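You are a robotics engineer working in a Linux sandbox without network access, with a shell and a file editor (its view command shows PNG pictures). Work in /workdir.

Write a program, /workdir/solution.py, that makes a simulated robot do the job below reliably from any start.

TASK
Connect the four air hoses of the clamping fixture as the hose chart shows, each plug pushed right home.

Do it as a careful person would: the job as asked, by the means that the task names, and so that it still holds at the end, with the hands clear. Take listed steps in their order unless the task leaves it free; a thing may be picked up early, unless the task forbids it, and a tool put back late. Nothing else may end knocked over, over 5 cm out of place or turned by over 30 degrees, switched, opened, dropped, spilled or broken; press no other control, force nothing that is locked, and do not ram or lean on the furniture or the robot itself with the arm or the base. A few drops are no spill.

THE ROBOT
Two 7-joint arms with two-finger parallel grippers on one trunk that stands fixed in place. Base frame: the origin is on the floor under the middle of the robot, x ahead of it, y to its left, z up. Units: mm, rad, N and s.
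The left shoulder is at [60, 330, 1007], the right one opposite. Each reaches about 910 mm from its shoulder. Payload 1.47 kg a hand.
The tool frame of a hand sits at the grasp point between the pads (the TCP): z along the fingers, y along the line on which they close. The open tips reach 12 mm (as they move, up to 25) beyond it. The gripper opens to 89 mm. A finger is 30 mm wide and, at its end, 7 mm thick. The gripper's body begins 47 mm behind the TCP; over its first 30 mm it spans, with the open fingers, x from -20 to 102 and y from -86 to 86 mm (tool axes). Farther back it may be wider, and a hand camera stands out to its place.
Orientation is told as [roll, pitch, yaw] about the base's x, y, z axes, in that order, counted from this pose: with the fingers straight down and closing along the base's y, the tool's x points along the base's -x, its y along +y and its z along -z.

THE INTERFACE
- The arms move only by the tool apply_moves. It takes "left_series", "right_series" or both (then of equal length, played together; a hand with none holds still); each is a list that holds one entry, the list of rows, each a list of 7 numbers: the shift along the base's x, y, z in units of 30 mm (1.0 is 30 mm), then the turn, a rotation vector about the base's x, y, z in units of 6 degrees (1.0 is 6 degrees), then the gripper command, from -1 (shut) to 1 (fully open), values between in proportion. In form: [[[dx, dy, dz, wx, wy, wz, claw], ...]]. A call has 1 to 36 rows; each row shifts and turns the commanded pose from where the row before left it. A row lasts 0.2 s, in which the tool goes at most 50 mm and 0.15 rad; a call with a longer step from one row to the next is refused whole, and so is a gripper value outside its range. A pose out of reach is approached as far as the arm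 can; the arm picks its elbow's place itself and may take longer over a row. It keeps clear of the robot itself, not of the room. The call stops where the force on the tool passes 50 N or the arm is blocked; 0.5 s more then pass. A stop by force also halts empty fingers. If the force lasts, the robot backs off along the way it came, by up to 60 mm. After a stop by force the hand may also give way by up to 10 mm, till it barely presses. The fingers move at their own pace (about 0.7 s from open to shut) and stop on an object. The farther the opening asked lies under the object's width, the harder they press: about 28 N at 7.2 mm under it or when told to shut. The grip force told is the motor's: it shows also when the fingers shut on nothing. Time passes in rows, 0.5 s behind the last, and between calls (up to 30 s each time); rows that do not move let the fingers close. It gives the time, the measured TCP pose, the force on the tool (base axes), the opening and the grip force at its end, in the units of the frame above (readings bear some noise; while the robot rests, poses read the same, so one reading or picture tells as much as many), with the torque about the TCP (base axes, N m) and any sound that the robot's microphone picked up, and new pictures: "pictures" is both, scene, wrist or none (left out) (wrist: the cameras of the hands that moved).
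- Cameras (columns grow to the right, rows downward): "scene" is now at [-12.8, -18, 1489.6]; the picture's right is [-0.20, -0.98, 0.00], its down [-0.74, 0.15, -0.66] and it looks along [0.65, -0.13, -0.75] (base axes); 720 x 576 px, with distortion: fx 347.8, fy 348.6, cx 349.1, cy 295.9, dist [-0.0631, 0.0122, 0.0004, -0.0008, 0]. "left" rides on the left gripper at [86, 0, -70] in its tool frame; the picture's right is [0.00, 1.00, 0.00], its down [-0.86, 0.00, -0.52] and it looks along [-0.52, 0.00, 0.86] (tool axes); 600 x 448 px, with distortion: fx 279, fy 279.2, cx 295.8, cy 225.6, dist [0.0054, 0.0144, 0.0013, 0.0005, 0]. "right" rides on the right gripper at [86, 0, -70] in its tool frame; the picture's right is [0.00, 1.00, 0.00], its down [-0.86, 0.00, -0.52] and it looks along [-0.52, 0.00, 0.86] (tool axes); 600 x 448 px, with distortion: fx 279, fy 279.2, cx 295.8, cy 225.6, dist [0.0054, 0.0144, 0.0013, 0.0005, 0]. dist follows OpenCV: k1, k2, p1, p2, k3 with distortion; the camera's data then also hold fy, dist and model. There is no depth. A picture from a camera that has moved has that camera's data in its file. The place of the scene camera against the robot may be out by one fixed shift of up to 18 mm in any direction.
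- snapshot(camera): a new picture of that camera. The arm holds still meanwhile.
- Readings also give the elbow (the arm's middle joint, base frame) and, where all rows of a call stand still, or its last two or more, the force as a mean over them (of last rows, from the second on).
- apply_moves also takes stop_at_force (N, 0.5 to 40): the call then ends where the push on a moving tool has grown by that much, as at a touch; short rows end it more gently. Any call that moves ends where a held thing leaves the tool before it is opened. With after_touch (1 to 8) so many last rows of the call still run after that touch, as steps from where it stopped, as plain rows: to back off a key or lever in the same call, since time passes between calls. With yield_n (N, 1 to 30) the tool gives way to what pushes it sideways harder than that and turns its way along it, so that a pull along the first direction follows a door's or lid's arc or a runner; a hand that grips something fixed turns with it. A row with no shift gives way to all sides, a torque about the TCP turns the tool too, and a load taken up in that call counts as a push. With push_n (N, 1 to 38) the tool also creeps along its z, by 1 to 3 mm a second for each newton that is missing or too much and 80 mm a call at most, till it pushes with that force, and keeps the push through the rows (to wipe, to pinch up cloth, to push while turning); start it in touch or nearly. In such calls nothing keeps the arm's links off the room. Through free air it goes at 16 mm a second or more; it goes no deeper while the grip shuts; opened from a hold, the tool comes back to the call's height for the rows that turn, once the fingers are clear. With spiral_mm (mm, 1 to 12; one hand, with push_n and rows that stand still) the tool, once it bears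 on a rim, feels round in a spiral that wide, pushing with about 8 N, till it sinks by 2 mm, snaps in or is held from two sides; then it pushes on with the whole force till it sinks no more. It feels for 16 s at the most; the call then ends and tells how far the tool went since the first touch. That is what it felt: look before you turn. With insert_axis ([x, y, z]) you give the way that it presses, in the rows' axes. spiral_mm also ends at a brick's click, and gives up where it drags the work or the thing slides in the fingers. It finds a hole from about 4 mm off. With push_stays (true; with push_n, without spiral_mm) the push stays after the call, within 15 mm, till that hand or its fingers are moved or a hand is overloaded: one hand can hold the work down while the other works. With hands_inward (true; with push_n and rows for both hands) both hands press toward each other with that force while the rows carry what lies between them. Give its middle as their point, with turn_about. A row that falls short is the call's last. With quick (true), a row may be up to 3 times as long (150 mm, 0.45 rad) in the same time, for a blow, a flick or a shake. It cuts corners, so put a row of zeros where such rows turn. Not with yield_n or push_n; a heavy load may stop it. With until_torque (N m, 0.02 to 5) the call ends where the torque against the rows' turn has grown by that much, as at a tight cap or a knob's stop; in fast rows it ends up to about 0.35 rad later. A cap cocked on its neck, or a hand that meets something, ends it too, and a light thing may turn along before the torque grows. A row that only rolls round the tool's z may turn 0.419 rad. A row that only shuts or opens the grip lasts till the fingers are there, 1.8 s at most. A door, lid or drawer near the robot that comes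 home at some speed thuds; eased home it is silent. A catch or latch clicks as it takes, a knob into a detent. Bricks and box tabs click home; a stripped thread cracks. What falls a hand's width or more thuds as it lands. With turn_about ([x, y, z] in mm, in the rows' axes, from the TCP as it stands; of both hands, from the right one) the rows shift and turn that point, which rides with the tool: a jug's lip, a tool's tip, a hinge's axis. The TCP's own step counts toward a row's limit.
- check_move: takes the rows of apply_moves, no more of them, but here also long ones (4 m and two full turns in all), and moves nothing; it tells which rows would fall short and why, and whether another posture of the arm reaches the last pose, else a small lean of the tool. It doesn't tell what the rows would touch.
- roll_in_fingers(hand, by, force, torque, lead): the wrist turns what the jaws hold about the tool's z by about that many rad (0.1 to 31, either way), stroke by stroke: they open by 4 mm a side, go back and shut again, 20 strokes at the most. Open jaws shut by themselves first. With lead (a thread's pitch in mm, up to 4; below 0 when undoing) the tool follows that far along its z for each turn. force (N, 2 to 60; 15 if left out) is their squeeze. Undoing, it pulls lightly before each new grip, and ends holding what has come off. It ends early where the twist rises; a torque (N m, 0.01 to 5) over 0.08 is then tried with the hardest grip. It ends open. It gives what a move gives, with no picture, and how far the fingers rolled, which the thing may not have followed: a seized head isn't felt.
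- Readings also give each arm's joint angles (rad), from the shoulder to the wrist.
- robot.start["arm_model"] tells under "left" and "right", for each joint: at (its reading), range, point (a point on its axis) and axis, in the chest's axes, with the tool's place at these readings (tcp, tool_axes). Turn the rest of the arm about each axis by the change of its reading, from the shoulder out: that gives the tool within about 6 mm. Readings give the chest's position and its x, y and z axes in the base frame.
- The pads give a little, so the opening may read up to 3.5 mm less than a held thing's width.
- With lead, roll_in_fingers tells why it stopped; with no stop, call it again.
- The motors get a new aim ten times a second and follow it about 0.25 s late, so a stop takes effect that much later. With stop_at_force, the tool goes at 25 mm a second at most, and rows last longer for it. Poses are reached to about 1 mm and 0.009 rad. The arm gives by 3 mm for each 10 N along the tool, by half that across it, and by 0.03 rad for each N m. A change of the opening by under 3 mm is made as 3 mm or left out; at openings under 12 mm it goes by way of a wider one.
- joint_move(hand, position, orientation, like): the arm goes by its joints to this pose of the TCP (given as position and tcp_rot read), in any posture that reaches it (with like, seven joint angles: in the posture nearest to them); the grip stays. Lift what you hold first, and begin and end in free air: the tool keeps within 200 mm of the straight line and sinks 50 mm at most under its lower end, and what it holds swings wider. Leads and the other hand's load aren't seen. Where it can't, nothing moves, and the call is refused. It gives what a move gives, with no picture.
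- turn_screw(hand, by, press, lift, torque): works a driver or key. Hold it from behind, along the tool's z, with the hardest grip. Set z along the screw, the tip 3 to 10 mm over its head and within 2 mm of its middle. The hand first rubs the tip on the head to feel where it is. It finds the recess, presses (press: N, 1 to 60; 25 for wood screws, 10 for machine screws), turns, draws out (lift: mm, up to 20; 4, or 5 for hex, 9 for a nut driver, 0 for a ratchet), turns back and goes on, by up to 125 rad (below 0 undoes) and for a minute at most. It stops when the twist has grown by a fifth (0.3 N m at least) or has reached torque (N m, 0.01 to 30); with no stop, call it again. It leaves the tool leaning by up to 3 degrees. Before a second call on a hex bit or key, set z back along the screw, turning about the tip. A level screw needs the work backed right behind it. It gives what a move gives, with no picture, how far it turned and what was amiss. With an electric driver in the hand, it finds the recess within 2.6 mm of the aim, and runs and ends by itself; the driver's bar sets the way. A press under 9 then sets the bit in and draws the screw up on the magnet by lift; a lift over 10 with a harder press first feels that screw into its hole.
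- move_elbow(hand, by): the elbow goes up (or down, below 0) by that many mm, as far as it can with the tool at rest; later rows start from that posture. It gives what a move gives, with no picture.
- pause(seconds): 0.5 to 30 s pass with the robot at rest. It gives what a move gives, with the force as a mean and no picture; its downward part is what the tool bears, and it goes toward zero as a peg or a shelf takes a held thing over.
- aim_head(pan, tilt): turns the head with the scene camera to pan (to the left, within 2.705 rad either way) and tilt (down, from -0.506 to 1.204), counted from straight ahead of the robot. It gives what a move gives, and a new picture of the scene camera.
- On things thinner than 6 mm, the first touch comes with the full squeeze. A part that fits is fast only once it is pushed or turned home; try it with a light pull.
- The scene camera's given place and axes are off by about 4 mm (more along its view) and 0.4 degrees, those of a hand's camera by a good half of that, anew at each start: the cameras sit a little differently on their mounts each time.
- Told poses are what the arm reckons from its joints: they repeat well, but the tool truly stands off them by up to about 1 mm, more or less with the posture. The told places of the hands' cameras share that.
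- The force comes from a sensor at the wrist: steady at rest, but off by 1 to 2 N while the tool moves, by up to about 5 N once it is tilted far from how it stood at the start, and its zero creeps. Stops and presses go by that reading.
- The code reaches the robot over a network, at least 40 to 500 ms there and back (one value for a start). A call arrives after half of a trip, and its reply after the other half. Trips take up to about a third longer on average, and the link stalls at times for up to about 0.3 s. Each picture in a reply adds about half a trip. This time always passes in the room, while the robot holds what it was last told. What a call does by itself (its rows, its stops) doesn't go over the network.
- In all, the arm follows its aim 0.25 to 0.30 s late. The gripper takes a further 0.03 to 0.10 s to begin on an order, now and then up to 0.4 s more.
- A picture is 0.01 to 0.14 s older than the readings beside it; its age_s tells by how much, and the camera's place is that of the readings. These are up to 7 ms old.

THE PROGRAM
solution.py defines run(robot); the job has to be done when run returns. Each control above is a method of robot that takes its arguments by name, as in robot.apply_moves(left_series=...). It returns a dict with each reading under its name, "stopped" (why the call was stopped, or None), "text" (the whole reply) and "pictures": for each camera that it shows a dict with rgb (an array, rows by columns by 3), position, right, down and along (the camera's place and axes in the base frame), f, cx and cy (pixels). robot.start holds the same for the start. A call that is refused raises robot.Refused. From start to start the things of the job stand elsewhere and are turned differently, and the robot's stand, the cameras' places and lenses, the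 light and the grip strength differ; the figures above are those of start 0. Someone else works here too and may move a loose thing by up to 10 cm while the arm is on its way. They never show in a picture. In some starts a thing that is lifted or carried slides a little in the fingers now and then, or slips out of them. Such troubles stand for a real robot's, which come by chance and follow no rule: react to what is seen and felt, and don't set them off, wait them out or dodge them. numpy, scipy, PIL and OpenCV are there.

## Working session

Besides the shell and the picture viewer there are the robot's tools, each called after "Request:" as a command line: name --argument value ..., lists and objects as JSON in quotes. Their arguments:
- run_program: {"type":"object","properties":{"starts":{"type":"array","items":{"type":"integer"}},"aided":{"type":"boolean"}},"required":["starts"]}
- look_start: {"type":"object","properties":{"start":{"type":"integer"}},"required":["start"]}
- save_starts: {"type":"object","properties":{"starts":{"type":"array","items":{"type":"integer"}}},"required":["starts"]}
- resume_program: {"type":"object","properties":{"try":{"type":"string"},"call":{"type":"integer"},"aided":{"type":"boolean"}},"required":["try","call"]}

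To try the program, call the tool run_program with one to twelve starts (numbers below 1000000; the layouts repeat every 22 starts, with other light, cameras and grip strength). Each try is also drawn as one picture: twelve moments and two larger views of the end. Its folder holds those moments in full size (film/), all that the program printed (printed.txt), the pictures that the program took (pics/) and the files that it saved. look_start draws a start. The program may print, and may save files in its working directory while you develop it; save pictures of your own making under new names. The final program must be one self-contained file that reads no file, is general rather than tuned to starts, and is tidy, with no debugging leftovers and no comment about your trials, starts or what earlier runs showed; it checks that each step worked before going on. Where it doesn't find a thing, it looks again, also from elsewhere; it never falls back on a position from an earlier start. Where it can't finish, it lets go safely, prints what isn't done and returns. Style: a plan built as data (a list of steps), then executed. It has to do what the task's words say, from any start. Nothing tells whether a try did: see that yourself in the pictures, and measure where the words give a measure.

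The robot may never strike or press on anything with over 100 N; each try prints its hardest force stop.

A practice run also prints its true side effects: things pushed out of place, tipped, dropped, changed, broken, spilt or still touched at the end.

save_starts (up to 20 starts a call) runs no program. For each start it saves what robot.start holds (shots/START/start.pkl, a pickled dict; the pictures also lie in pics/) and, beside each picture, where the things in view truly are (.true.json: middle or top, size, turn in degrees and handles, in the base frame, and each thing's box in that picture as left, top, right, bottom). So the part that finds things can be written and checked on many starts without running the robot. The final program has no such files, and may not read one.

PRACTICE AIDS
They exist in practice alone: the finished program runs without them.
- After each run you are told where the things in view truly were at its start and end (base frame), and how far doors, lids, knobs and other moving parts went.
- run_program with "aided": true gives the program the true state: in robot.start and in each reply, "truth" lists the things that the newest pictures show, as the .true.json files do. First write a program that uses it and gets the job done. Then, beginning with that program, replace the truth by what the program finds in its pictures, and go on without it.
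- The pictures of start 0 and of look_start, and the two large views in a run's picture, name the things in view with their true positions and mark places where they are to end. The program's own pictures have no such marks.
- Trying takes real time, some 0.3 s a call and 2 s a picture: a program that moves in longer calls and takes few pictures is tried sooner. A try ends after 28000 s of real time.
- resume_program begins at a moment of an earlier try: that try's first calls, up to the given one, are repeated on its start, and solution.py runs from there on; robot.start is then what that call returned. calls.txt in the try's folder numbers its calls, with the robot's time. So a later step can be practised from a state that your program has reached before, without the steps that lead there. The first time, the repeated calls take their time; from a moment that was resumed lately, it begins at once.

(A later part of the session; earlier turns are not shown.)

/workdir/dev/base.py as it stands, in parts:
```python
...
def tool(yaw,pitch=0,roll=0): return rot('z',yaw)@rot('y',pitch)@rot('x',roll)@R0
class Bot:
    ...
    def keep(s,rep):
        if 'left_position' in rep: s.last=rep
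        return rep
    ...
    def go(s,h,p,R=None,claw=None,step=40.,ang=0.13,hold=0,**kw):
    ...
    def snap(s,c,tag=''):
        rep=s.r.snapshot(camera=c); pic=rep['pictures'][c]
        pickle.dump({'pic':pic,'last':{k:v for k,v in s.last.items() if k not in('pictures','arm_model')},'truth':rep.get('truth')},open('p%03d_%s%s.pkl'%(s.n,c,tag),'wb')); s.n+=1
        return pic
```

Request:
run_program --starts '[0]'

```text
start 0: the program ran to its end; ended at 31 s after 29 calls; force stops 0; side effects: none; picture: runs/004_start0/film.png
truly, at the start (base frame, mm): blue air hose middle [601.0, -53.0, 743.0]; blue hose plug middle [595.0, 167.0, 748.0], turned -178.0 degrees; blue hose plug middle [607.0, -273.0, 748.0], turned 1.0 degrees; yellow air hose middle [536.0, 71.0, 743.0]; yellow hose plug middle [538.0, 291.0, 748.0], turned -1.0 degrees; yellow hose plug middle [533.0, -149.0, 748.0], turned 180.0 degrees; blue air hose middle [492.0, -313.0, 743.0]; blue hose plug middle [497.0, -93.0, 748.0], turned 179.0 degrees; blue hose plug middle [488.0, -533.0, 748.0], turned -1.0 degrees; yellow air hose middle [553.0, -184.0, 743.0]; yellow hose plug middle [591.0, 32.0, 748.0], turned -10.0 degrees; yellow hose plug middle [515.0, -401.0, 748.0], turned 171.0 degrees
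truly, at the end (base frame, mm): blue air hose middle [601.0, -53.0, 743.0]; blue hose plug middle [595.0, 167.0, 748.0], turned -178.0 degrees; blue hose plug middle [607.0, -273.0, 748.0], turned 1.0 degrees; yellow air hose middle [536.0, 71.0, 743.0]; yellow hose plug middle [538.0, 291.0, 748.0], turned -1.0 degrees; yellow hose plug middle [533.0, -149.0, 748.0], turned 180.0 degrees; blue air hose middle [492.0, -313.0, 743.0]; blue hose plug middle [497.0, -93.0, 748.0], turned 179.0 degrees; blue hose plug middle [488.0, -533.0, 748.0], turned -1.0 degrees; yellow air hose middle [553.0, -184.0, 743.0]; yellow hose plug middle [591.0, 32.0, 748.0], turned -10.0 degrees; yellow hose plug middle [515.0, -401.0, 748.0], turned 171.0 degrees
9
go left [600   0 900] err [0.8 0.7 0.2] rerr [ 0.   0.  -0.1] F [-0.1, -0.2, 0.0] M [0.03, 0.0, 0.01] gap 88.8 0.0 stop None t 7.0
t: 7.0
left_position: [600.8, 0.7, 900.2]
left_tcp_rot: [0.0, -0.349, -0.002]
left_contact_force: [-0.1, -0.2, 0.0]
left_moment: [0.03, 0.0, 0.01]
left_finger_gap: 88.8
left_finger_force: 0.0
left_joint angles: [0.6, 0.422, -0.009, 1.777, -0.307, 0.672, -2.335]
left_elbow: [199.0, 235.0, 1253.0]
right_position: [399.8, -400.2, 1050.3]
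right_tcp_rot: [0.0, -0.002, 0.002]
right_contact_force: [0.0, 0.1, 0.2]
right_moment: [-0.02, 0.0, 0.0]
right_finger_gap: 88.8
right_finger_force: 0.0
right_joint angles: [1.154, -0.932, -0.878, 2.178, -0.668, 1.651, -2.676]
right_elbow: [10.1, -543.0, 1209.1]
left joints allow a turn about the tool's z of: [0.873, -6.109]
chest position: [-0.1, 0.1, 1007.0]
chest axes: [[1.0, 0.0, 0.0], [0.0, 1.0, 0.0], [0.0, 0.0, 1.0]]
head pan, tilt: [-0.199, 0.848]
go left [620 100 850] err [-1.4 -1.1  0.2] rerr [-0.5  0.   0.1] F [-0.4, -0.3, -0.1] M [0.04, -0.03, 0.01] gap 88.8 0.1 stop None t 8.3
go left [620   0 850] err [ 0.4  0.2 -1.2] rerr [ 0.1 -0.1 -0.1] F [0.0, -0.2, -0.1] M [0.03, 0.01, 0.01] gap 88.8 0.1 stop None t 9.7
go left [640 170 850] err [ 0.  -1.2  0.6] rerr [-0.1 -0.1 -0.3] F [0.0, -1.0, 0.3] M [0.12, 0.04, 0.05] gap 88.8 0.1 stop None t 11.4
go left [700 170 900] err [-9.3  1.5 -7.3] rerr [ 0.4 -6.6  0.1] F [-0.1, 0.1, 0.1] M [-0.02, -0.01, 0.0] gap 88.8 0.1 stop None t 14.4
go left [ 400  400 1050] err [-0.8  0.1  0.3] rerr [-0.1 -0.   0.1] F [0.1, -0.2, -0.2] M [0.03, 0.02, 0.0] gap 88.8 0.1 stop None t 18.6
go right [ 600 -280  900] err [-0.5  0.  -0.5] rerr [-0.1  0.1 -0.1] F [0.0, -0.1, 0.4] M [0.0, 0.02, 0.0] gap 88.8 0.0 stop None t 20.9
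go right [ 600 -180  900] err [ 0.2 -1.2  0.2] rerr [-0.1  0.1 -0.1] F [0.2, -0.1, 0.3] M [0.02, 0.04, 0.01] gap 88.8 0.0 stop None t 22.9
go right [600 -80 900] err [0.1 0.1 0.1] rerr [ 0.2 -0.2  0.1] F [0.0, 0.4, 0.4] M [-0.04, 0.01, 0.0] gap 88.8 0.1 stop None t 24.4
go right [620 -40 850] err [ 0.5  0.8 -0.4] rerr [0.  0.2 0. ] F [0.3, 0.0, 0.3] M [0.0, 0.05, 0.0] gap 88.8 0.0 stop None t 26.3
go right [ 640 -210  850] err [ 0.  -0.2 -0.5] rerr [ 0.  -0.2  0. ] F [0.3, 0.0, 0.4] M [-0.01, 0.07, 0.0] gap 88.8 0.1 stop None t 28.1
go right [ 400 -400 1050] err [-1.4  0.2  1.8] rerr [ 0.1 -0.4  0. ] F [-0.6, 0.0, 1.0] M [0.0, -0.09, 0.01] gap 88.8 0.0 stop None t 30.8
dict_keys(['stopped', 'text', 'taken', 'pictures']) taken
28.62938690185547
```

```bash
cd /workdir; ls runs/004_start0 runs/004_start0/pics; cat runs/004_start0/calls.txt | head -8; head -3 runs/004_start0/printed.txt
cat > dev/mont.py <<'EOF'
import sys,cv2,numpy as np
def mont(files,out,cols=3,s=1.0,flip=True):
    ims=[]
    for f in files:
        im=cv2.imread(f) if isinstance(f,str) else f
        if flip and im.shape[1]==600: im=np.ascontiguousarray(im[::-1,::-1])
        if s!=1: im=cv2.resize(im,None,fx=s,fy=s,interpolation=cv2.INTER_AREA if s<1 else cv2.INTER_CUBIC)
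        if isinstance(f,str): cv2.putText(im,f.split('/')[-1][:-4],(4,14),0,0.5,(0,255,0),1)
        ims.append(im)
    H=max(i.shape[0] for i in ims);W=max(i.shape[1] for i in ims)
    rows=(len(ims)+cols-1)//cols
    M=np.zeros((rows*H,cols*W,3),np.uint8)
    for k,i in enumerate(ims): M[k//cols*H:k//cols*H+i.shape[0],k%cols*W:k%cols*W+i.shape[1]]=i
    cv2.imwrite(out,M)
if __name__=='__main__':
    mont(sys.argv[4:],sys.argv[1],int(sys.argv[2]),float(sys.argv[3]))
EOF
python3 dev/mont.py tmp/a.png 3 0.9 $(ls runs/004_start0/pics/*.png | grep -v 000_ | head -12)
```

```text
runs/004_start0:
calls.txt
film
film.png
p000_left.pkl
p001_left.pkl
p002_left.pkl
p003_left.pkl
p004_left.pkl
p005_left.pkl
p006_left.pkl
p007_right.pkl
p008_right.pkl
p009_right.pkl
p010_right.pkl
p011_right.pkl
p012_scene.pkl
pics
printed.txt
solution.py

runs/004_start0/pics:
000_left.json
000_left.png
000_right.json
000_right.png
000_scene.json
000_scene.png
003_left.json
003_left.png
005_left.json
005_left.png
008_left.json
008_left.png
010_left.json
010_left.png
012_left.json
012_left.png
014_left.json
014_left.png
017_left.json
017_left.png
021_right.json
021_right.png
023_right.json
023_right.png
025_right.json
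025_right.png
028_right.json
028_right.png
030_right.json
030_right.png
032_scene.json
032_scene.png
033_scene.json
033_scene.png
1 1.4 s apply_moves
2 3.6 s apply_moves
3 3.6 s snapshot
4 4.9 s apply_moves
5 5.0 s snapshot
6 7.0 s apply_moves
7 7.0 s snapshot
8 8.3 s apply_moves
/workdir/runs/004_start0 ['.link', 'solution.py', 'printed.txt', 'pics']
go right [ 400 -400 1050] err [-0.2 -1.   0.5] rerr [ 0.2 -0.1  0.1] F [-0.1, 0.6, 0.4] M [-0.08, -0.01, 0.0] gap 88.8 0.1 stop None t 1.4
go left [600 200 900] err [ 0.3 -0.2  0.5] rerr [ 0.1  0.1 -0.1] F [0.3, -0.2, 0.2] M [0.02, 0.04, 0.01] gap 88.8 0.1 stop None t 3.6
```

View /workdir/tmp/a.png

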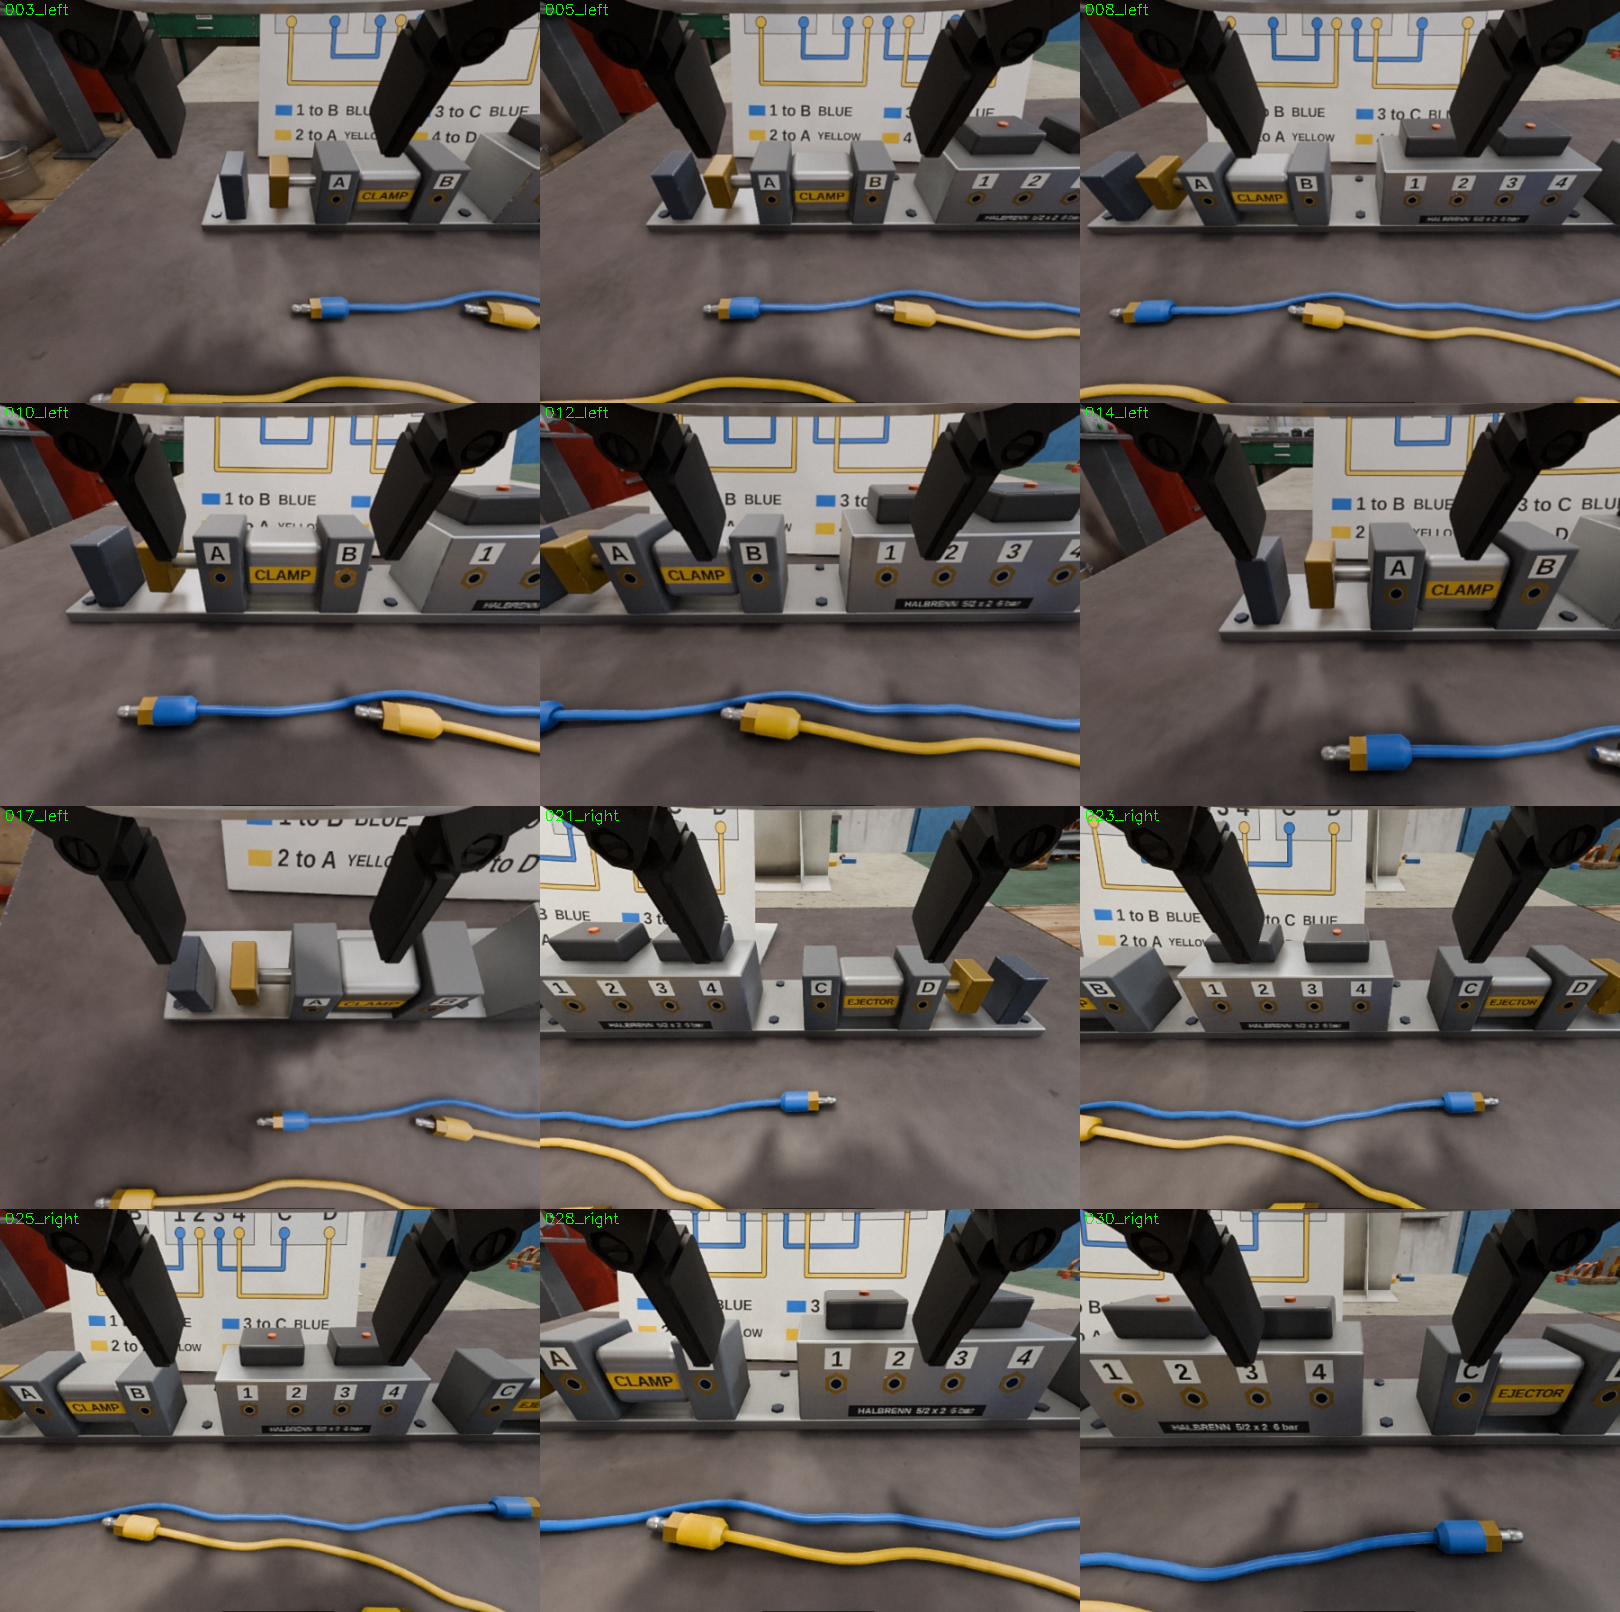

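```bash
cd /workdir; cat > dev/cam.py <<'EOF'
import numpy as np, cv2, json, pickle
def load(path):
    if path.endswith('.pkl'): return pickle.load(open(path,'rb'))['pic']
    p=json.load(open(path[:-4]+'.json'))
    for k in ('position','right','down','along','dist'): p[k]=np.array(p[k],float)
    p['rgb']=cv2.imread(path)[:,:,::-1].copy(); return p
def axes(p):
    A=np.array([p['right'],p['down'],p['along']],float); u,_,v=np.linalg.svd(A); return u@v
def project(p,X):
    X=np.asarray(X,float); c=(X-p['position'])@axes(p).T
    z=np.maximum(c[...,2],1e-3); x=c[...,0]/z; y=c[...,1]/z
    k1,k2,p1,p2,k3=p['dist']; r=np.minimum(x*x+y*y,4); g=1+k1*r+k2*r*r+k3*r**3
    return np.stack([p['f']*(x*g+2*p1*x*y+p2*(r+2*x*x))+p['cx'],p['fy']*(y*g+p1*(r+2*y*y)+2*p2*x*y)+p['cy']],-1)
def rays(p,uv):
    K=np.array([[p['f'],0,p['cx']],[0,p['fy'],p['cy']],[0,0,1]])
    n=cv2.undistortPoints(np.asarray(uv,float).reshape(-1,1,2),K,p['dist']).reshape(-1,2)
    d=np.c_[n,np.ones(len(n))]@axes(p); return d/np.linalg.norm(d,axis=1,keepdims=True)
def tri(obs):
    A=np.zeros((3,3));b=np.zeros(3)
    for p,uv in obs:
        d=rays(p,[uv])[0];M=np.eye(3)-np.outer(d,d);A+=M;b+=M@p['position']
    X=np.linalg.solve(A,b); return X,[np.round(project(p,X)-uv,1).tolist() for p,uv in obs]
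def rect(p,o,a,b,W,H,s):
    u,v=np.meshgrid(np.arange(W)*s,np.arange(H)*s)
    X=np.asarray(o,float)+u[...,None]*np.asarray(a,float)+v[...,None]*np.asarray(b,float)
    m=project(p,X).astype(np.float32)
    return cv2.remap(p['rgb'],m[...,0],m[...,1],cv2.INTER_CUBIC)
EOF
cat > tmp/t1.py <<'EOF'
import sys; sys.path.insert(0,'dev')
from cam import *
names=['003_left','005_left','008_left','010_left','012_left','014_left','017_left','021_right','023_right','025_right','028_right','030_right']
P=[load(f'runs/004_start0/pics/{n}.png') for n in names]
obs={'A':[(337,200),(771,200),(1208,201),(220,578),(629,578),(1396,594),(36,1410),(572,1383)],
'B':[(437,199),(873,199),(1309,201),(345,578),(758,578),(1534,593),(146,1410),(706,1384),(1114,1006)],
'1':[(976,198),(1412,199),(474,578),(886,576),(573,1006),(1220,1006),(247,1409),(836,1383),(1127,1398)],
'2':[(1022,198),(1458,199),(944,576),(621,1005),(1268,1006),(294,1409),(894,1383),(1190,1398)],
'3':[(1504,199),(1003,576),(669,1005),(1314,1006),(342,1409),(953,1383),(1254,1398)],
'4':[(1551,198),(1061,575),(716,1005),(1361,1006),(389,1409),(1012,1382),(1318,1398)],
'C':[(821,1005),(1465,1005),(495,1409),(1469,1398)],'D':[(923,1005),(1569,1005)]}
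for k,L in obs.items():
    o=[]
    for x,y in L:
        i=y//403*3+x//540; u=599-((x%540+.5)/.9-.5); v=447-((y%403+.5)/.9-.5)
        p=P[i]; im=p['rgb'].astype(float); iu,iv=int(round(u)),int(round(v))
        w=im[iv-5:iv+6,iu-5:iu+6,0]; wt=np.clip(np.percentile(w,50)*0.7-w,0,None)
        yy,xx=np.mgrid[-5:6,-5:6]
        if wt.sum()>0: u=iu+(wt*xx).sum()/wt.sum(); v=iv+(wt*yy).sum()/wt.sum()
        o.append((p,np.array([u,v])))
    X,r=tri(o); print(k,X.round(2),r)
EOF
python3 tmp/t1.py
```

```text
A [681.8  140.24 785.02] [[0.1, -0.3], [1.6, -0.1], [1.3, 0.1], [-0.6, -0.4], [1.2, -0.4], [-1.8, -0.5], [-2.6, 0.4], [-0.3, 1.4]]
B [682.6   43.41 784.61] [[0.5, -0.6], [1.4, -0.4], [0.7, -0.2], [-0.9, 1.5], [0.2, -0.8], [-2.4, -2.1], [-0.4, 0.8], [0.1, 0.2], [-0.9, 1.4]]
1 [682.06 -55.52 784.9 ] [[0.8, -0.9], [0.4, -1.0], [-3.0, -1.6], [-0.4, -1.0], [-0.9, 1.2], [0.4, 0.6], [0.8, 0.0], [0.9, 0.4], [-1.2, 2.7]]
2 [681.62 -99.58 785.61] [[-0.2, -0.9], [-0.2, -0.8], [-1.2, -1.1], [-0.0, 1.2], [1.0, 0.7], [0.9, 0.2], [0.4, 0.3], [-1.9, 0.3]]
3 [ 681.66 -143.79  785.63] [[-0.9, -1.0], [-1.8, -1.3], [0.1, 1.1], [0.8, 0.5], [1.0, -0.1], [1.4, 0.5], [-1.6, 0.1]]
4 [ 682.18 -188.03  785.67] [[-1.1, -0.9], [-2.8, -0.9], [-0.2, 1.2], [0.8, 0.7], [1.1, 0.2], [2.2, -1.3], [-1.0, 0.8]]
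C [ 680.81 -287.75  786.61] [[-0.5, 0.6], [-0.3, -0.0], [-1.0, -0.5], [2.0, -0.2]]
D [ 680.73 -384.17  786.87] [[-0.0, 0.2], [0.0, -0.2]]
```

```bash
cd /workdir; cat > tmp/t2.py <<'EOF'
import sys; sys.path.insert(0,'dev')
from cam import *
out=[]
for n,y0 in [('014_left',220),('010_left',220),('028_right',0),('030_right',-150)]:
    p=load(f'runs/004_start0/pics/{n}.png')
    im=rect(p,[682,y0,835],[0,-1,0],[0,0,-1],1200,400,0.25)
    for z in range(740,835,10): cv2.putText(im,str(z),(0,int((835-z)*4)+4),0,0.4,(0,255,0)); cv2.line(im,(30,(835-z)*4),(40,(835-z)*4),(0,255,0))
    for y in range(y0,y0-300,-20): cv2.putText(im,str(y),((y0-y)*4-10,395),0,0.4,(0,255,0)); cv2.line(im,((y0-y)*4,372),((y0-y)*4,382),(0,255,0))
    out.append(im[:,:,::-1])
cv2.imwrite('tmp/a.png',np.vstack(out[:3]))
EOF
python3 tmp/t2.py
```

```text
(no output)
```

View /workdir/tmp/a.png

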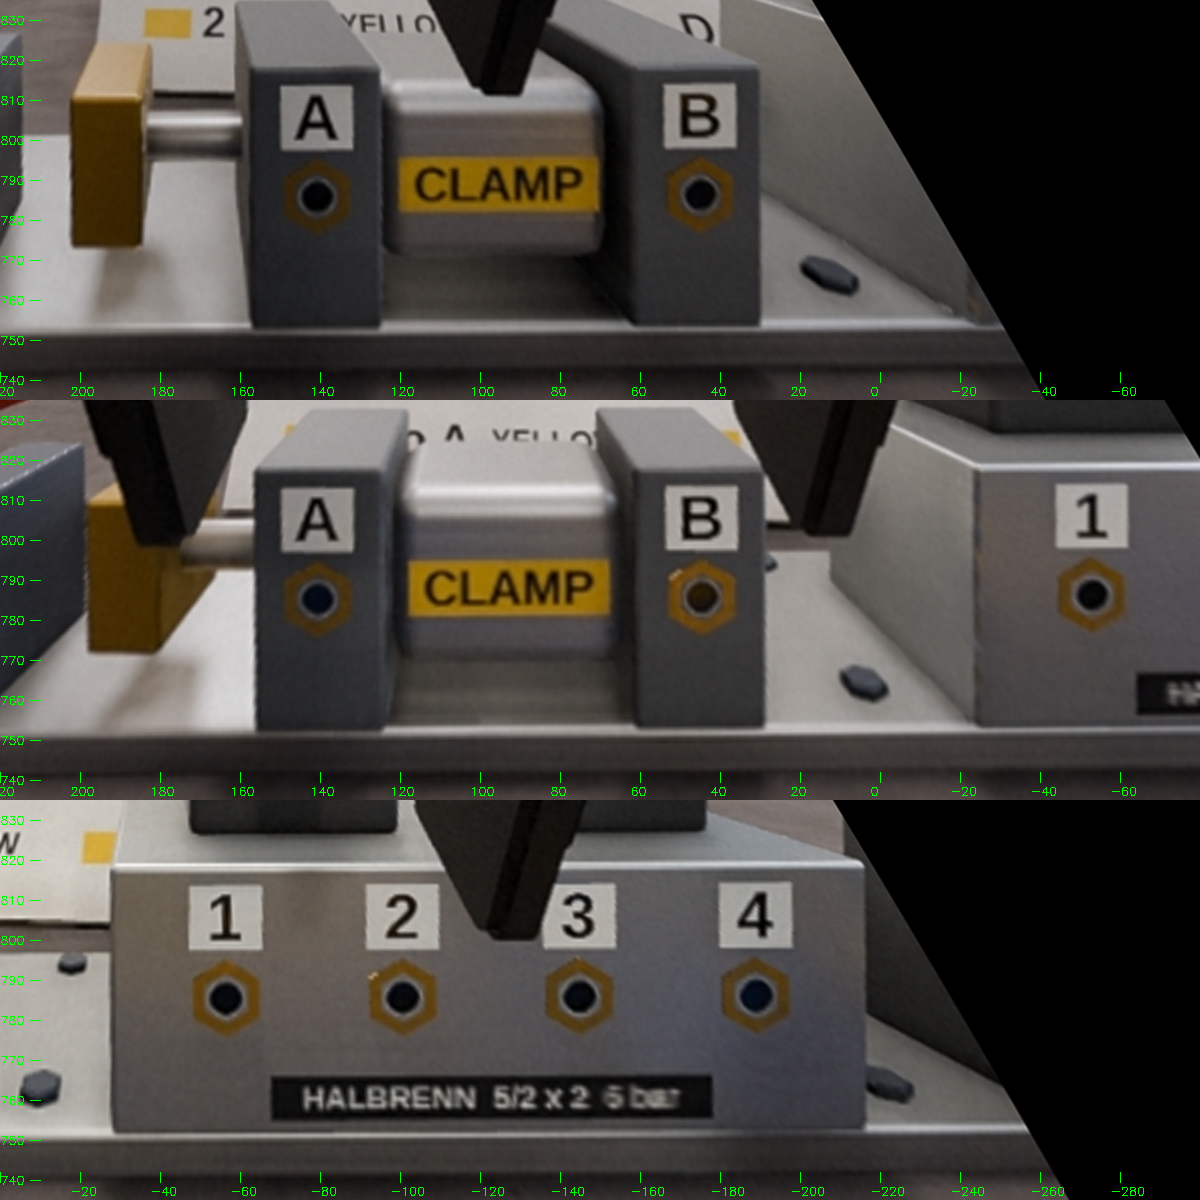

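```bash
cd /workdir
cat > dev/kin.py <<'EOF'
import numpy as np,pickle
from scipy.spatial.transform import Rotation as Rot
from scipy.optimize import least_squares
R0=np.diag([-1.,1.,-1.])
def rot(axis,deg): return Rot.from_euler(axis,deg,degrees=True).as_matrix()
M=pickle.load(open('/workdir/shots/0/start.pkl','rb'))['arm_model']
def fk(h,q,full=False):
    m=M[h];R=np.eye(3);t=np.zeros(3);pts=[];ax=[]
    for i in range(7):
        a=np.array(m['axis'][i]);p=np.array(m['point'][i])
        pts.append(R@p+t+[0,0,1007]);ax.append(R@a)
        Ri=Rot.from_rotvec(a/np.linalg.norm(a)*(q[i]-m['at'][i])).as_matrix()
        t=t+R@(p-Ri@p);R=R@Ri
    P=R@np.array(m['tcp'])+t+[0,0,1007];T=R@np.array(m['tool_axes']).T
    return (P,T,np.array(pts),np.array(ax)) if full else (P,T)
def ik(h,p,R,q0):
    lo,hi=np.array(M[h]['range']).T;q=np.array(q0,float)
    for it in range(150):
        P,T,pts,ax=fk(h,q,True)
        e=np.r_[p-P,200*Rot.from_matrix(R@T.T).as_rotvec()]
        if np.linalg.norm(e)<.05:break
        J=np.vstack([np.cross(ax,P-pts).T,200*ax.T])
        dq=J.T@np.linalg.solve(J@J.T+100*np.eye(6),e);dq*=min(1,.2/np.abs(dq).max())
        q=np.clip(q+dq,lo+.02,hi-.02)
    return q,np.linalg.norm(e)
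def grasp(head,tilt):
    # camera on the tip side, fingers leaning toward the tip
    return rot('z',head)@rot('y',-tilt)@rot('z',180)@R0
if __name__=='__main__':
    print(fk('left',[0.6,0.422,-0.009,1.777,-0.307,0.672,-2.335]))
    for tilt in (0,20,30,45):
      for x in (660,720):
        print('ins',tilt,x,[(y,round(e),round(q[3],1),round(q[5],1)) for y in (400,300,200,100,0,-100,-200) for q,e in [ik('left',np.array([x,y,800.]),grasp(0,tilt),[.5,.3,0,1.7,0,1.2,.6])]])
    for tilt in (0,20,30,45):
      for head in (90,-90):
       for x in (400,550,650):
        print('pick',tilt,head,x,[(y,round(e)) for y in (500,300,200,100,0,-100,-200) for q,e in [ik('left',np.array([x,y,760.]),grasp(head,tilt),[.5,.3,0,1.7,0,1.2,.6+np.radians(head)])]])
EOF
python3 dev/kin.py | sed 's/np.float64//g'
```

```text
(array([600.88330107,   1.24354009, 900.38393713]), array([[-9.39361806e-01,  6.94254436e-04,  3.42929936e-01],
       [ 8.80240860e-04,  1.00000102e+00,  3.86983673e-04],
       [-3.42928029e-01,  6.65520564e-04, -9.39361953e-01]]))
ins 0 660 [(400, 0, (1.6), (0.9)), (300, 0, (1.7), (0.9)), (200, 0, (1.6), (0.9)), (100, 0, (1.4), (1.0)), (0, 0, (1.1), (1.1)), (-100, 10, (0.5), (1.3)), (-200, 54, (0.5), (1.2))]
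ins 0 720 [(400, 0, (1.3), (1.0)), (300, 0, (1.3), (1.0)), (200, 0, (1.2), (1.1)), (100, 0, (1.0), (1.2)), (0, 10, (0.5), (1.3)), (-100, 45, (0.5), (1.2)), (-200, 88, (0.5), (1.2))]
ins 20 660 [(400, 0, (2.0), (0.3)), (300, 0, (2.0), (0.3)), (200, 0, (2.0), (0.3)), (100, 0, (1.8), (0.4)), (0, 0, (1.6), (0.5)), (-100, 0, (1.2), (0.7)), (-200, 13, (0.4), (1.1))]
ins 20 720 [(400, 0, (1.7), (0.4)), (300, 0, (1.8), (0.4)), (200, 0, (1.7), (0.4)), (100, 0, (1.5), (0.5)), (0, 0, (1.3), (0.7)), (-100, 0, (0.6), (1.0)), (-200, 45, (0.5), (0.9))]
ins 30 660 [(400, 0, (2.2), (-0.0)), (300, 0, (2.2), (-0.0)), (200, 0, (2.1), (0.0)), (100, 0, (1.9), (0.1)), (0, 0, (1.7), (0.3)), (-100, 0, (1.4), (0.5)), (-200, 0, (0.7), (0.9))]
ins 30 720 [(400, 0, (1.9), (0.1)), (300, 0, (1.9), (0.1)), (200, 0, (1.8), (0.1)), (100, 0, (1.7), (0.2)), (0, 0, (1.4), (0.4)), (-100, 0, (1.0), (0.6)), (-200, 27, (0.2), (1.0))]
ins 45 660 [(400, 0, (2.3), (-0.5)), (300, 0, (2.3), (-0.5)), (200, 0, (2.2), (-0.5)), (100, 0, (2.0), (-0.3)), (0, 0, (1.8), (0.0)), (-100, 0, (1.5), (0.3)), (-200, 0, (1.0), (0.6))]
ins 45 720 [(400, 0, (2.0), (-0.4)), (300, 0, (2.0), (-0.4)), (200, 0, (2.0), (-0.3)), (100, 0, (1.8), (-0.2)), (0, 0, (1.6), (0.1)), (-100, 0, (1.2), (0.3)), (-200, 7, (0.5), (0.7))]
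pick 0 90 400 [(500, 0), (300, 0), (200, 0), (100, 0), (0, 0), (-100, 0), (-200, 0)]
pick 0 90 550 [(500, 0), (300, 0), (200, 0), (100, 0), (0, 0), (-100, 0), (-200, 0)]
pick 0 90 650 [(500, 0), (300, 0), (200, 0), (100, 0), (0, 0), (-100, 4), (-200, 48)]
pick 0 -90 400 [(500, 0), (300, 0), (200, 0), (100, 0), (0, 0), (-100, 0), (-200, 0)]
pick 0 -90 550 [(500, 0), (300, 0), (200, 0), (100, 0), (0, 0), (-100, 0), (-200, 0)]
pick 0 -90 650 [(500, 0), (300, 0), (200, 0), (100, 0), (0, 0), (-100, 3), (-200, 48)]
pick 20 90 400 [(500, 0), (300, 0), (200, 0), (100, 0), (0, 0), (-100, 0), (-200, 0)]
pick 20 90 550 [(500, 0), (300, 0), (200, 0), (100, 0), (0, 0), (-100, 0), (-200, 42)]
pick 20 90 650 [(500, 0), (300, 0), (200, 0), (100, 0), (0, 0), (-100, 41), (-200, 90)]
pick 20 -90 400 [(500, 0), (300, 0), (200, 0), (100, 0), (0, 0), (-100, 0), (-200, 0)]
pick 20 -90 550 [(500, 0), (300, 0), (200, 0), (100, 0), (0, 0), (-100, 0), (-200, 0)]
pick 20 -90 650 [(500, 0), (300, 0), (200, 0), (100, 0), (0, 0), (-100, 0), (-200, 13)]
pick 30 90 400 [(500, 0), (300, 0), (200, 0), (100, 0), (0, 0), (-100, 0), (-200, 14)]
pick 30 90 550 [(500, 0), (300, 0), (200, 0), (100, 0), (0, 0), (-100, 13), (-200, 66)]
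pick 30 90 650 [(500, 0), (300, 0), (200, 0), (100, 0), (0, 15), (-100, 61), (-200, 112)]
pick 30 -90 400 [(500, 0), (300, 0), (200, 0), (100, 0), (0, 0), (-100, 0), (-200, 0)]
pick 30 -90 550 [(500, 0), (300, 0), (200, 0), (100, 0), (0, 0), (-100, 0), (-200, 0)]
pick 30 -90 650 [(500, 0), (300, 0), (200, 0), (100, 0), (0, 0), (-100, 0), (-200, 0)]
pick 45 90 400 [(500, 0), (300, 0), (200, 0), (100, 0), (0, 0), (-100, 0), (-200, 54)]
pick 45 90 550 [(500, 0), (300, 0), (200, 0), (100, 0), (0, 0), (-100, 46), (-200, 103)]
pick 45 90 650 [(500, 0), (300, 0), (200, 0), (100, 0), (0, 43), (-100, 93), (-200, 146)]
pick 45 -90 400 [(500, 0), (300, 0), (200, 0), (100, 0), (0, 0), (-100, 0), (-200, 0)]
pick 45 -90 550 [(500, 0), (300, 0), (200, 0), (100, 0), (0, 0), (-100, 0), (-200, 0)]
pick 45 -90 650 [(500, 0), (300, 0), (200, 0), (100, 0), (0, 0), (-100, 0), (-200, 0)]
```

```bash
cd /workdir; cat >> dev/base.py <<'EOF'
def grasp(head,tilt): return rot('z',head)@rot('y',-tilt)@rot('z',180)@R0
def turn_to(b,h,p,head,tilt,**kw):
    # goes by way of the side that the last joint allows
    sg=1 if h=='left' else -1
    b.go(h,p,tool(sg*100)); 
    return b.go(h,p,grasp(head,tilt),**kw)
EOF
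cat dev/base.py > solution.py; cat >> solution.py <<'EOF'
def run(robot):
    b=Bot(robot)
    b.go('right',[400,-400,1050],tool(0))
    turn_to(b,'left',[450,400,900],0,0)
    for tilt,claws in ((0,(1,0,-0.4,-0.64,-1)),(30,(-0.4,-0.64)),(45,(-0.4,-0.64))):
      for c in claws:
        b.go('left',[450,400,785],grasp(0,tilt),claw=c,hold=4)
        print('tilt',tilt,'claw',c)
        r=b.go('left',[450,400,745],grasp(0,tilt),step=1.5,stop_at_force=3)
        print(r['left_position'],r['left_joint angles'])
        r=b.keep(robot.pause(seconds=0.5)); print(r['left_position'],r['left_contact_force'])
        b.go('left',[450,400,785],grasp(0,tilt))
    b.go('left',[450,100,900],grasp(0,0),claw=-0.64)
    b.go('right',[450,-150,900],tool(90,-20))
    b.snap('right'); b.snap('scene'); b.snap('left')
    b.go('left',[450,100,900],grasp(90,0),claw=-0.4,hold=3)
    b.snap('right'); b.snap('scene'); b.snap('left')
EOF
```

```text
(no output)
```

Request:
run_program --starts '[0]'

```text
start 0: the program ran to its end; ended at 86 s after 48 calls; force stops 0; side effects: none; picture: runs/005_start0/film.png
truly, at the start (base frame, mm): blue air hose middle [601.0, -53.0, 743.0]; blue hose plug middle [595.0, 167.0, 748.0], turned -178.0 degrees; blue hose plug middle [607.0, -273.0, 748.0], turned 1.0 degrees; yellow air hose middle [536.0, 71.0, 743.0]; yellow hose plug middle [538.0, 291.0, 748.0], turned -1.0 degrees; yellow hose plug middle [533.0, -149.0, 748.0], turned 180.0 degrees; blue air hose middle [492.0, -313.0, 743.0]; blue hose plug middle [497.0, -93.0, 748.0], turned 179.0 degrees; blue hose plug middle [488.0, -533.0, 748.0], turned -1.0 degrees; yellow air hose middle [553.0, -184.0, 743.0]; yellow hose plug middle [591.0, 32.0, 748.0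], turned -10.0 degrees; yellow hose plug middle [515.0, -401.0, 748.0], turned 171.0 degrees
truly, at the end (base frame, mm): blue air hose middle [601.0, -53.0, 743.0]; blue hose plug middle [595.0, 167.0, 748.0], turned -178.0 degrees; blue hose plug middle [607.0, -273.0, 748.0], turned 1.0 degrees; yellow air hose middle [536.0, 71.0, 743.0]; yellow hose plug middle [538.0, 291.0, 748.0], turned -1.0 degrees; yellow hose plug middle [533.0, -149.0, 748.0], turned 180.0 degrees; blue air hose middle [492.0, -313.0, 743.0]; blue hose plug middle [497.0, -93.0, 748.0], turned 179.0 degrees; blue hose plug middle [488.0, -533.0, 748.0], turned -1.0 degrees; yellow air hose middle [553.0, -184.0, 743.0]; yellow hose plug middle [591.0, 32.0, 748.0], turned -10.0 degrees; yellow hose plug middle [515.0, -401.0, 748.0], turned 171.0 degrees
None t 53.8
go left [450 400 785] err [ 0.3 -0.1  0.2] rerr [ 0.  -0.2  0.1] F [0.2, 0.0, 0.1] M [0.01, 0.05, -0.01] gap 16.0 0.0 stop None t 55.4
tilt 30 claw -0.64
go left [450 400 745] err [-0.1  0.4 24.2] rerr [-0.  -0.1 -0.3] F [0.0, -0.1, 0.2] M [0.02, 0.03, 0.0] gap 16.0 0.1 stop stopped in row 12 (left hand): the force on the tool changed by as much as was asked; the commanded pose now lies on the row's line, as far along as the tool got t 58.3
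[449.9, 400.4, 769.2] [-1.21, 0.374, 1.054, 2.859, 0.419, -0.468, -0.703]
[449.9, 400.3, 769.2] [0.0, -0.1, 0.1]
go left [450 400 785] err [ 0.  -0.1 -0.2] rerr [ 0.  -0.1  0.2] F [0.2, -0.3, 0.0] M [0.05, 0.03, 0.01] gap 16.0 0.1 stop None t 60.2
go left [450 400 785] err [ 0.5 -0.6  0.2] rerr [ 0.1  0.1 -0.1] F [0.1, -0.2, 0.1] M [0.03, 0.04, 0.01] gap 26.8 0.0 stop None t 62.2
tilt 45 claw -0.4
go left [450 400 745] err [ 0.2 -0.4 23.6] rerr [ 0.1  0.2 -0.1] F [-0.2, -0.5, 0.5] M [0.04, 0.03, 0.03] gap 26.8 0.3 stop stopped in row 13 (left hand): the force on the tool changed by as much as was asked; the commanded pose now lies on the row's line, as far along as the tool got t 65.4
[450.2, 399.6, 768.6] [-1.22, 0.74, 0.913, 2.918, 0.14, -0.981, -0.782]
[450.3, 399.8, 768.6] [0.1, -0.3, 0.3]
go left [450 400 785] err [-0.8  0.4 -0.1] rerr [-0.2  0.2  0.1] F [-0.2, 0.0, -0.2] M [0.02, -0.01, 0.0] gap 26.8 0.0 stop None t 67.3
go left [450 400 785] err [ 0.4 -0.2 -0.3] rerr [-0.3  0.2  0. ] F [0.0, -0.1, 0.1] M [0.02, 0.03, 0.01] gap 16.0 0.0 stop None t 68.9
tilt 45 claw -0.64
go left [450 400 745] err [ 0.1 -0.7 23.6] rerr [ 0.1 -0.4  0.1] F [0.0, -0.1, 0.7] M [0.03, 0.07, 0.02] gap 16.0 0.1 stop stopped in row 13 (left hand): the force on the tool changed by as much as was asked; the commanded pose now lies on the row's line, as far along as the tool got t 72.0
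[450.1, 399.3, 768.6] [-1.211, 0.747, 0.897, 2.918, 0.12, -0.997, -0.773]
[450.3, 399.2, 768.6] [0.0, -0.2, 0.4]
go left [450 400 785] err [ 0.2 -0.2  0. ] rerr [0.1 0.2 0. ] F [0.1, -0.3, -0.1] M [0.04, 0.03, 0.02] gap 16.0 0.0 stop None t 73.9
go left [450 100 900] err [ 0.4  1.3 -0.7] rerr [-0.3  0.1 -0.2] F [0.0, 0.0, 0.0] M [0.01, 0.0, 0.0] gap 16.0 0.0 stop None t 77.7
go right [ 450 -150  900] err [-13.8 -62.8  38.2] rerr [ -4.1   4.1 -23.1] F [0.0, 0.3, 0.7] M [-0.08, 0.01, -0.01] gap 88.8 0.0 stop None t 80.4
go left [450 100 900] err [ 1.  -0.3  1.6] rerr [-0.1 -0.1 -0.2] F [0.1, 0.0, 0.0] M [0.0, 0.03, 0.0] gap 26.8 0.0 stop None t 85.3
```

```bash
cd /workdir; grep -v '^go left \[450 400 785' runs/005_start0/printed.txt | cut -c1-150 | head -32; python3 dev/mont.py tmp/a.png 3 0.8 $(ls runs/005_start0/pics/*.png | grep -v 000_ | head -12)
```

```text
go right [ 400 -400 1050] err [-0.6 -0.4 -0.2] rerr [0.2 0.  0.1] F [-0.3, 0.4, 0.6] M [-0.06, -0.04, 0.0] gap 88.8 0.1 stop None t 1.4
go left [450 400 900] err [ 0.7 -0.4 -0.5] rerr [ 0.1  0.1 -0.1] F [0.0, 0.0, 0.1] M [0.0, 0.01, 0.0] gap 88.8 0.1 stop None t 4.8
go left [450 400 900] err [-0.4 -0.1 -0.4] rerr [ 0.4 -0.1 -0.1] F [0.0, -0.1, 0.1] M [0.01, 0.0, 0.0] gap 88.8 0.2 stop None t 7.6
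tilt 0 claw 1
go left [450 400 745] err [-0.3 -0.2  7. ] rerr [-0.1  0.2 -0.1] F [0.1, 0.1, 0.4] M [-0.01, 0.02, 0.0] gap 88.8 0.0 stop stopped in row 24 (left hand
[449.7, 399.8, 752.0] [-0.077, 0.213, -0.093, 2.519, 0.051, 0.414, -0.215]
[449.8, 399.8, 752.1] [0.1, 0.0, 0.2]
tilt 0 claw 0
go left [450 400 745] err [ 0.9 -0.3 18.7] rerr [-0.1 -0.3 -0.1] F [-0.1, -0.2, 0.5] M [0.03, 0.0, 0.0] gap 44.4 0.1 stop stopped in row 16 (left hand
[450.9, 399.7, 763.7] [-0.077, 0.178, -0.096, 2.522, 0.047, 0.44, -0.215]
[451.0, 399.7, 763.7] [0.0, -0.1, 0.2]
tilt 0 claw -0.4
go left [450 400 745] err [ 0.5 -0.4 19.8] rerr [-0.1 -0.3 -0.1] F [0.3, 0.0, 0.7] M [0.01, 0.02, 0.0] gap 26.4 0.0 stop stopped in row 16 (left hand)
[450.5, 399.6, 764.8] [-0.075, 0.173, -0.096, 2.522, 0.045, 0.443, -0.213]
[450.4, 399.6, 764.8] [0.2, 0.0, 0.4]
tilt 0 claw -0.64
go left [450 400 745] err [ 1.1 -0.1 20.3] rerr [-0.1 -0.3 -0.1] F [0.3, -0.1, 0.3] M [0.02, 0.02, 0.0] gap 16.4 0.1 stop stopped in row 16 (left hand
[451.1, 399.9, 765.3] [-0.073, 0.173, -0.099, 2.522, 0.047, 0.445, -0.215]
[451.0, 399.8, 765.3] [0.0, -0.1, 0.3]
tilt 0 claw -1
go left [450 400 745] err [ 0.4 -0.5 19.2] rerr [ 0.   0.2 -0.1] F [0.2, -0.1, 0.1] M [0.01, 0.03, 0.0] gap 0.0 21.2 stop stopped in row 16 (left hand
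[450.4, 399.5, 764.2] [-0.07, 0.178, -0.101, 2.517, 0.04, 0.454, -0.208]
[450.5, 399.6, 764.2] [0.1, -0.1, 0.3]
tilt 30 claw -0.4
go left [450 400 745] err [ 0.2 -0.1 24.3] rerr [0.  0.3 0.1] F [0.1, 0.0, 0.1] M [0.01, 0.03, -0.01] gap 26.8 0.1 stop stopped in row 12 (left hand):
[450.2, 399.9, 769.3] [-1.192, 0.367, 1.054, 2.852, 0.45, -0.459, -0.71]
[450.2, 399.9, 769.3] [0.1, -0.2, 0.3]
tilt 30 claw -0.64
go left [450 400 745] err [-0.1  0.4 24.2] rerr [-0.  -0.1 -0.3] F [0.0, -0.1, 0.2] M [0.02, 0.03, 0.0] gap 16.0 0.1 stop stopped in row 12 (left hand
[449.9, 400.4, 769.2] [-1.21, 0.374, 1.054, 2.859, 0.419, -0.468, -0.703]
[449.9, 400.3, 769.2] [0.0, -0.1, 0.1]
tilt 45 claw -0.4
```

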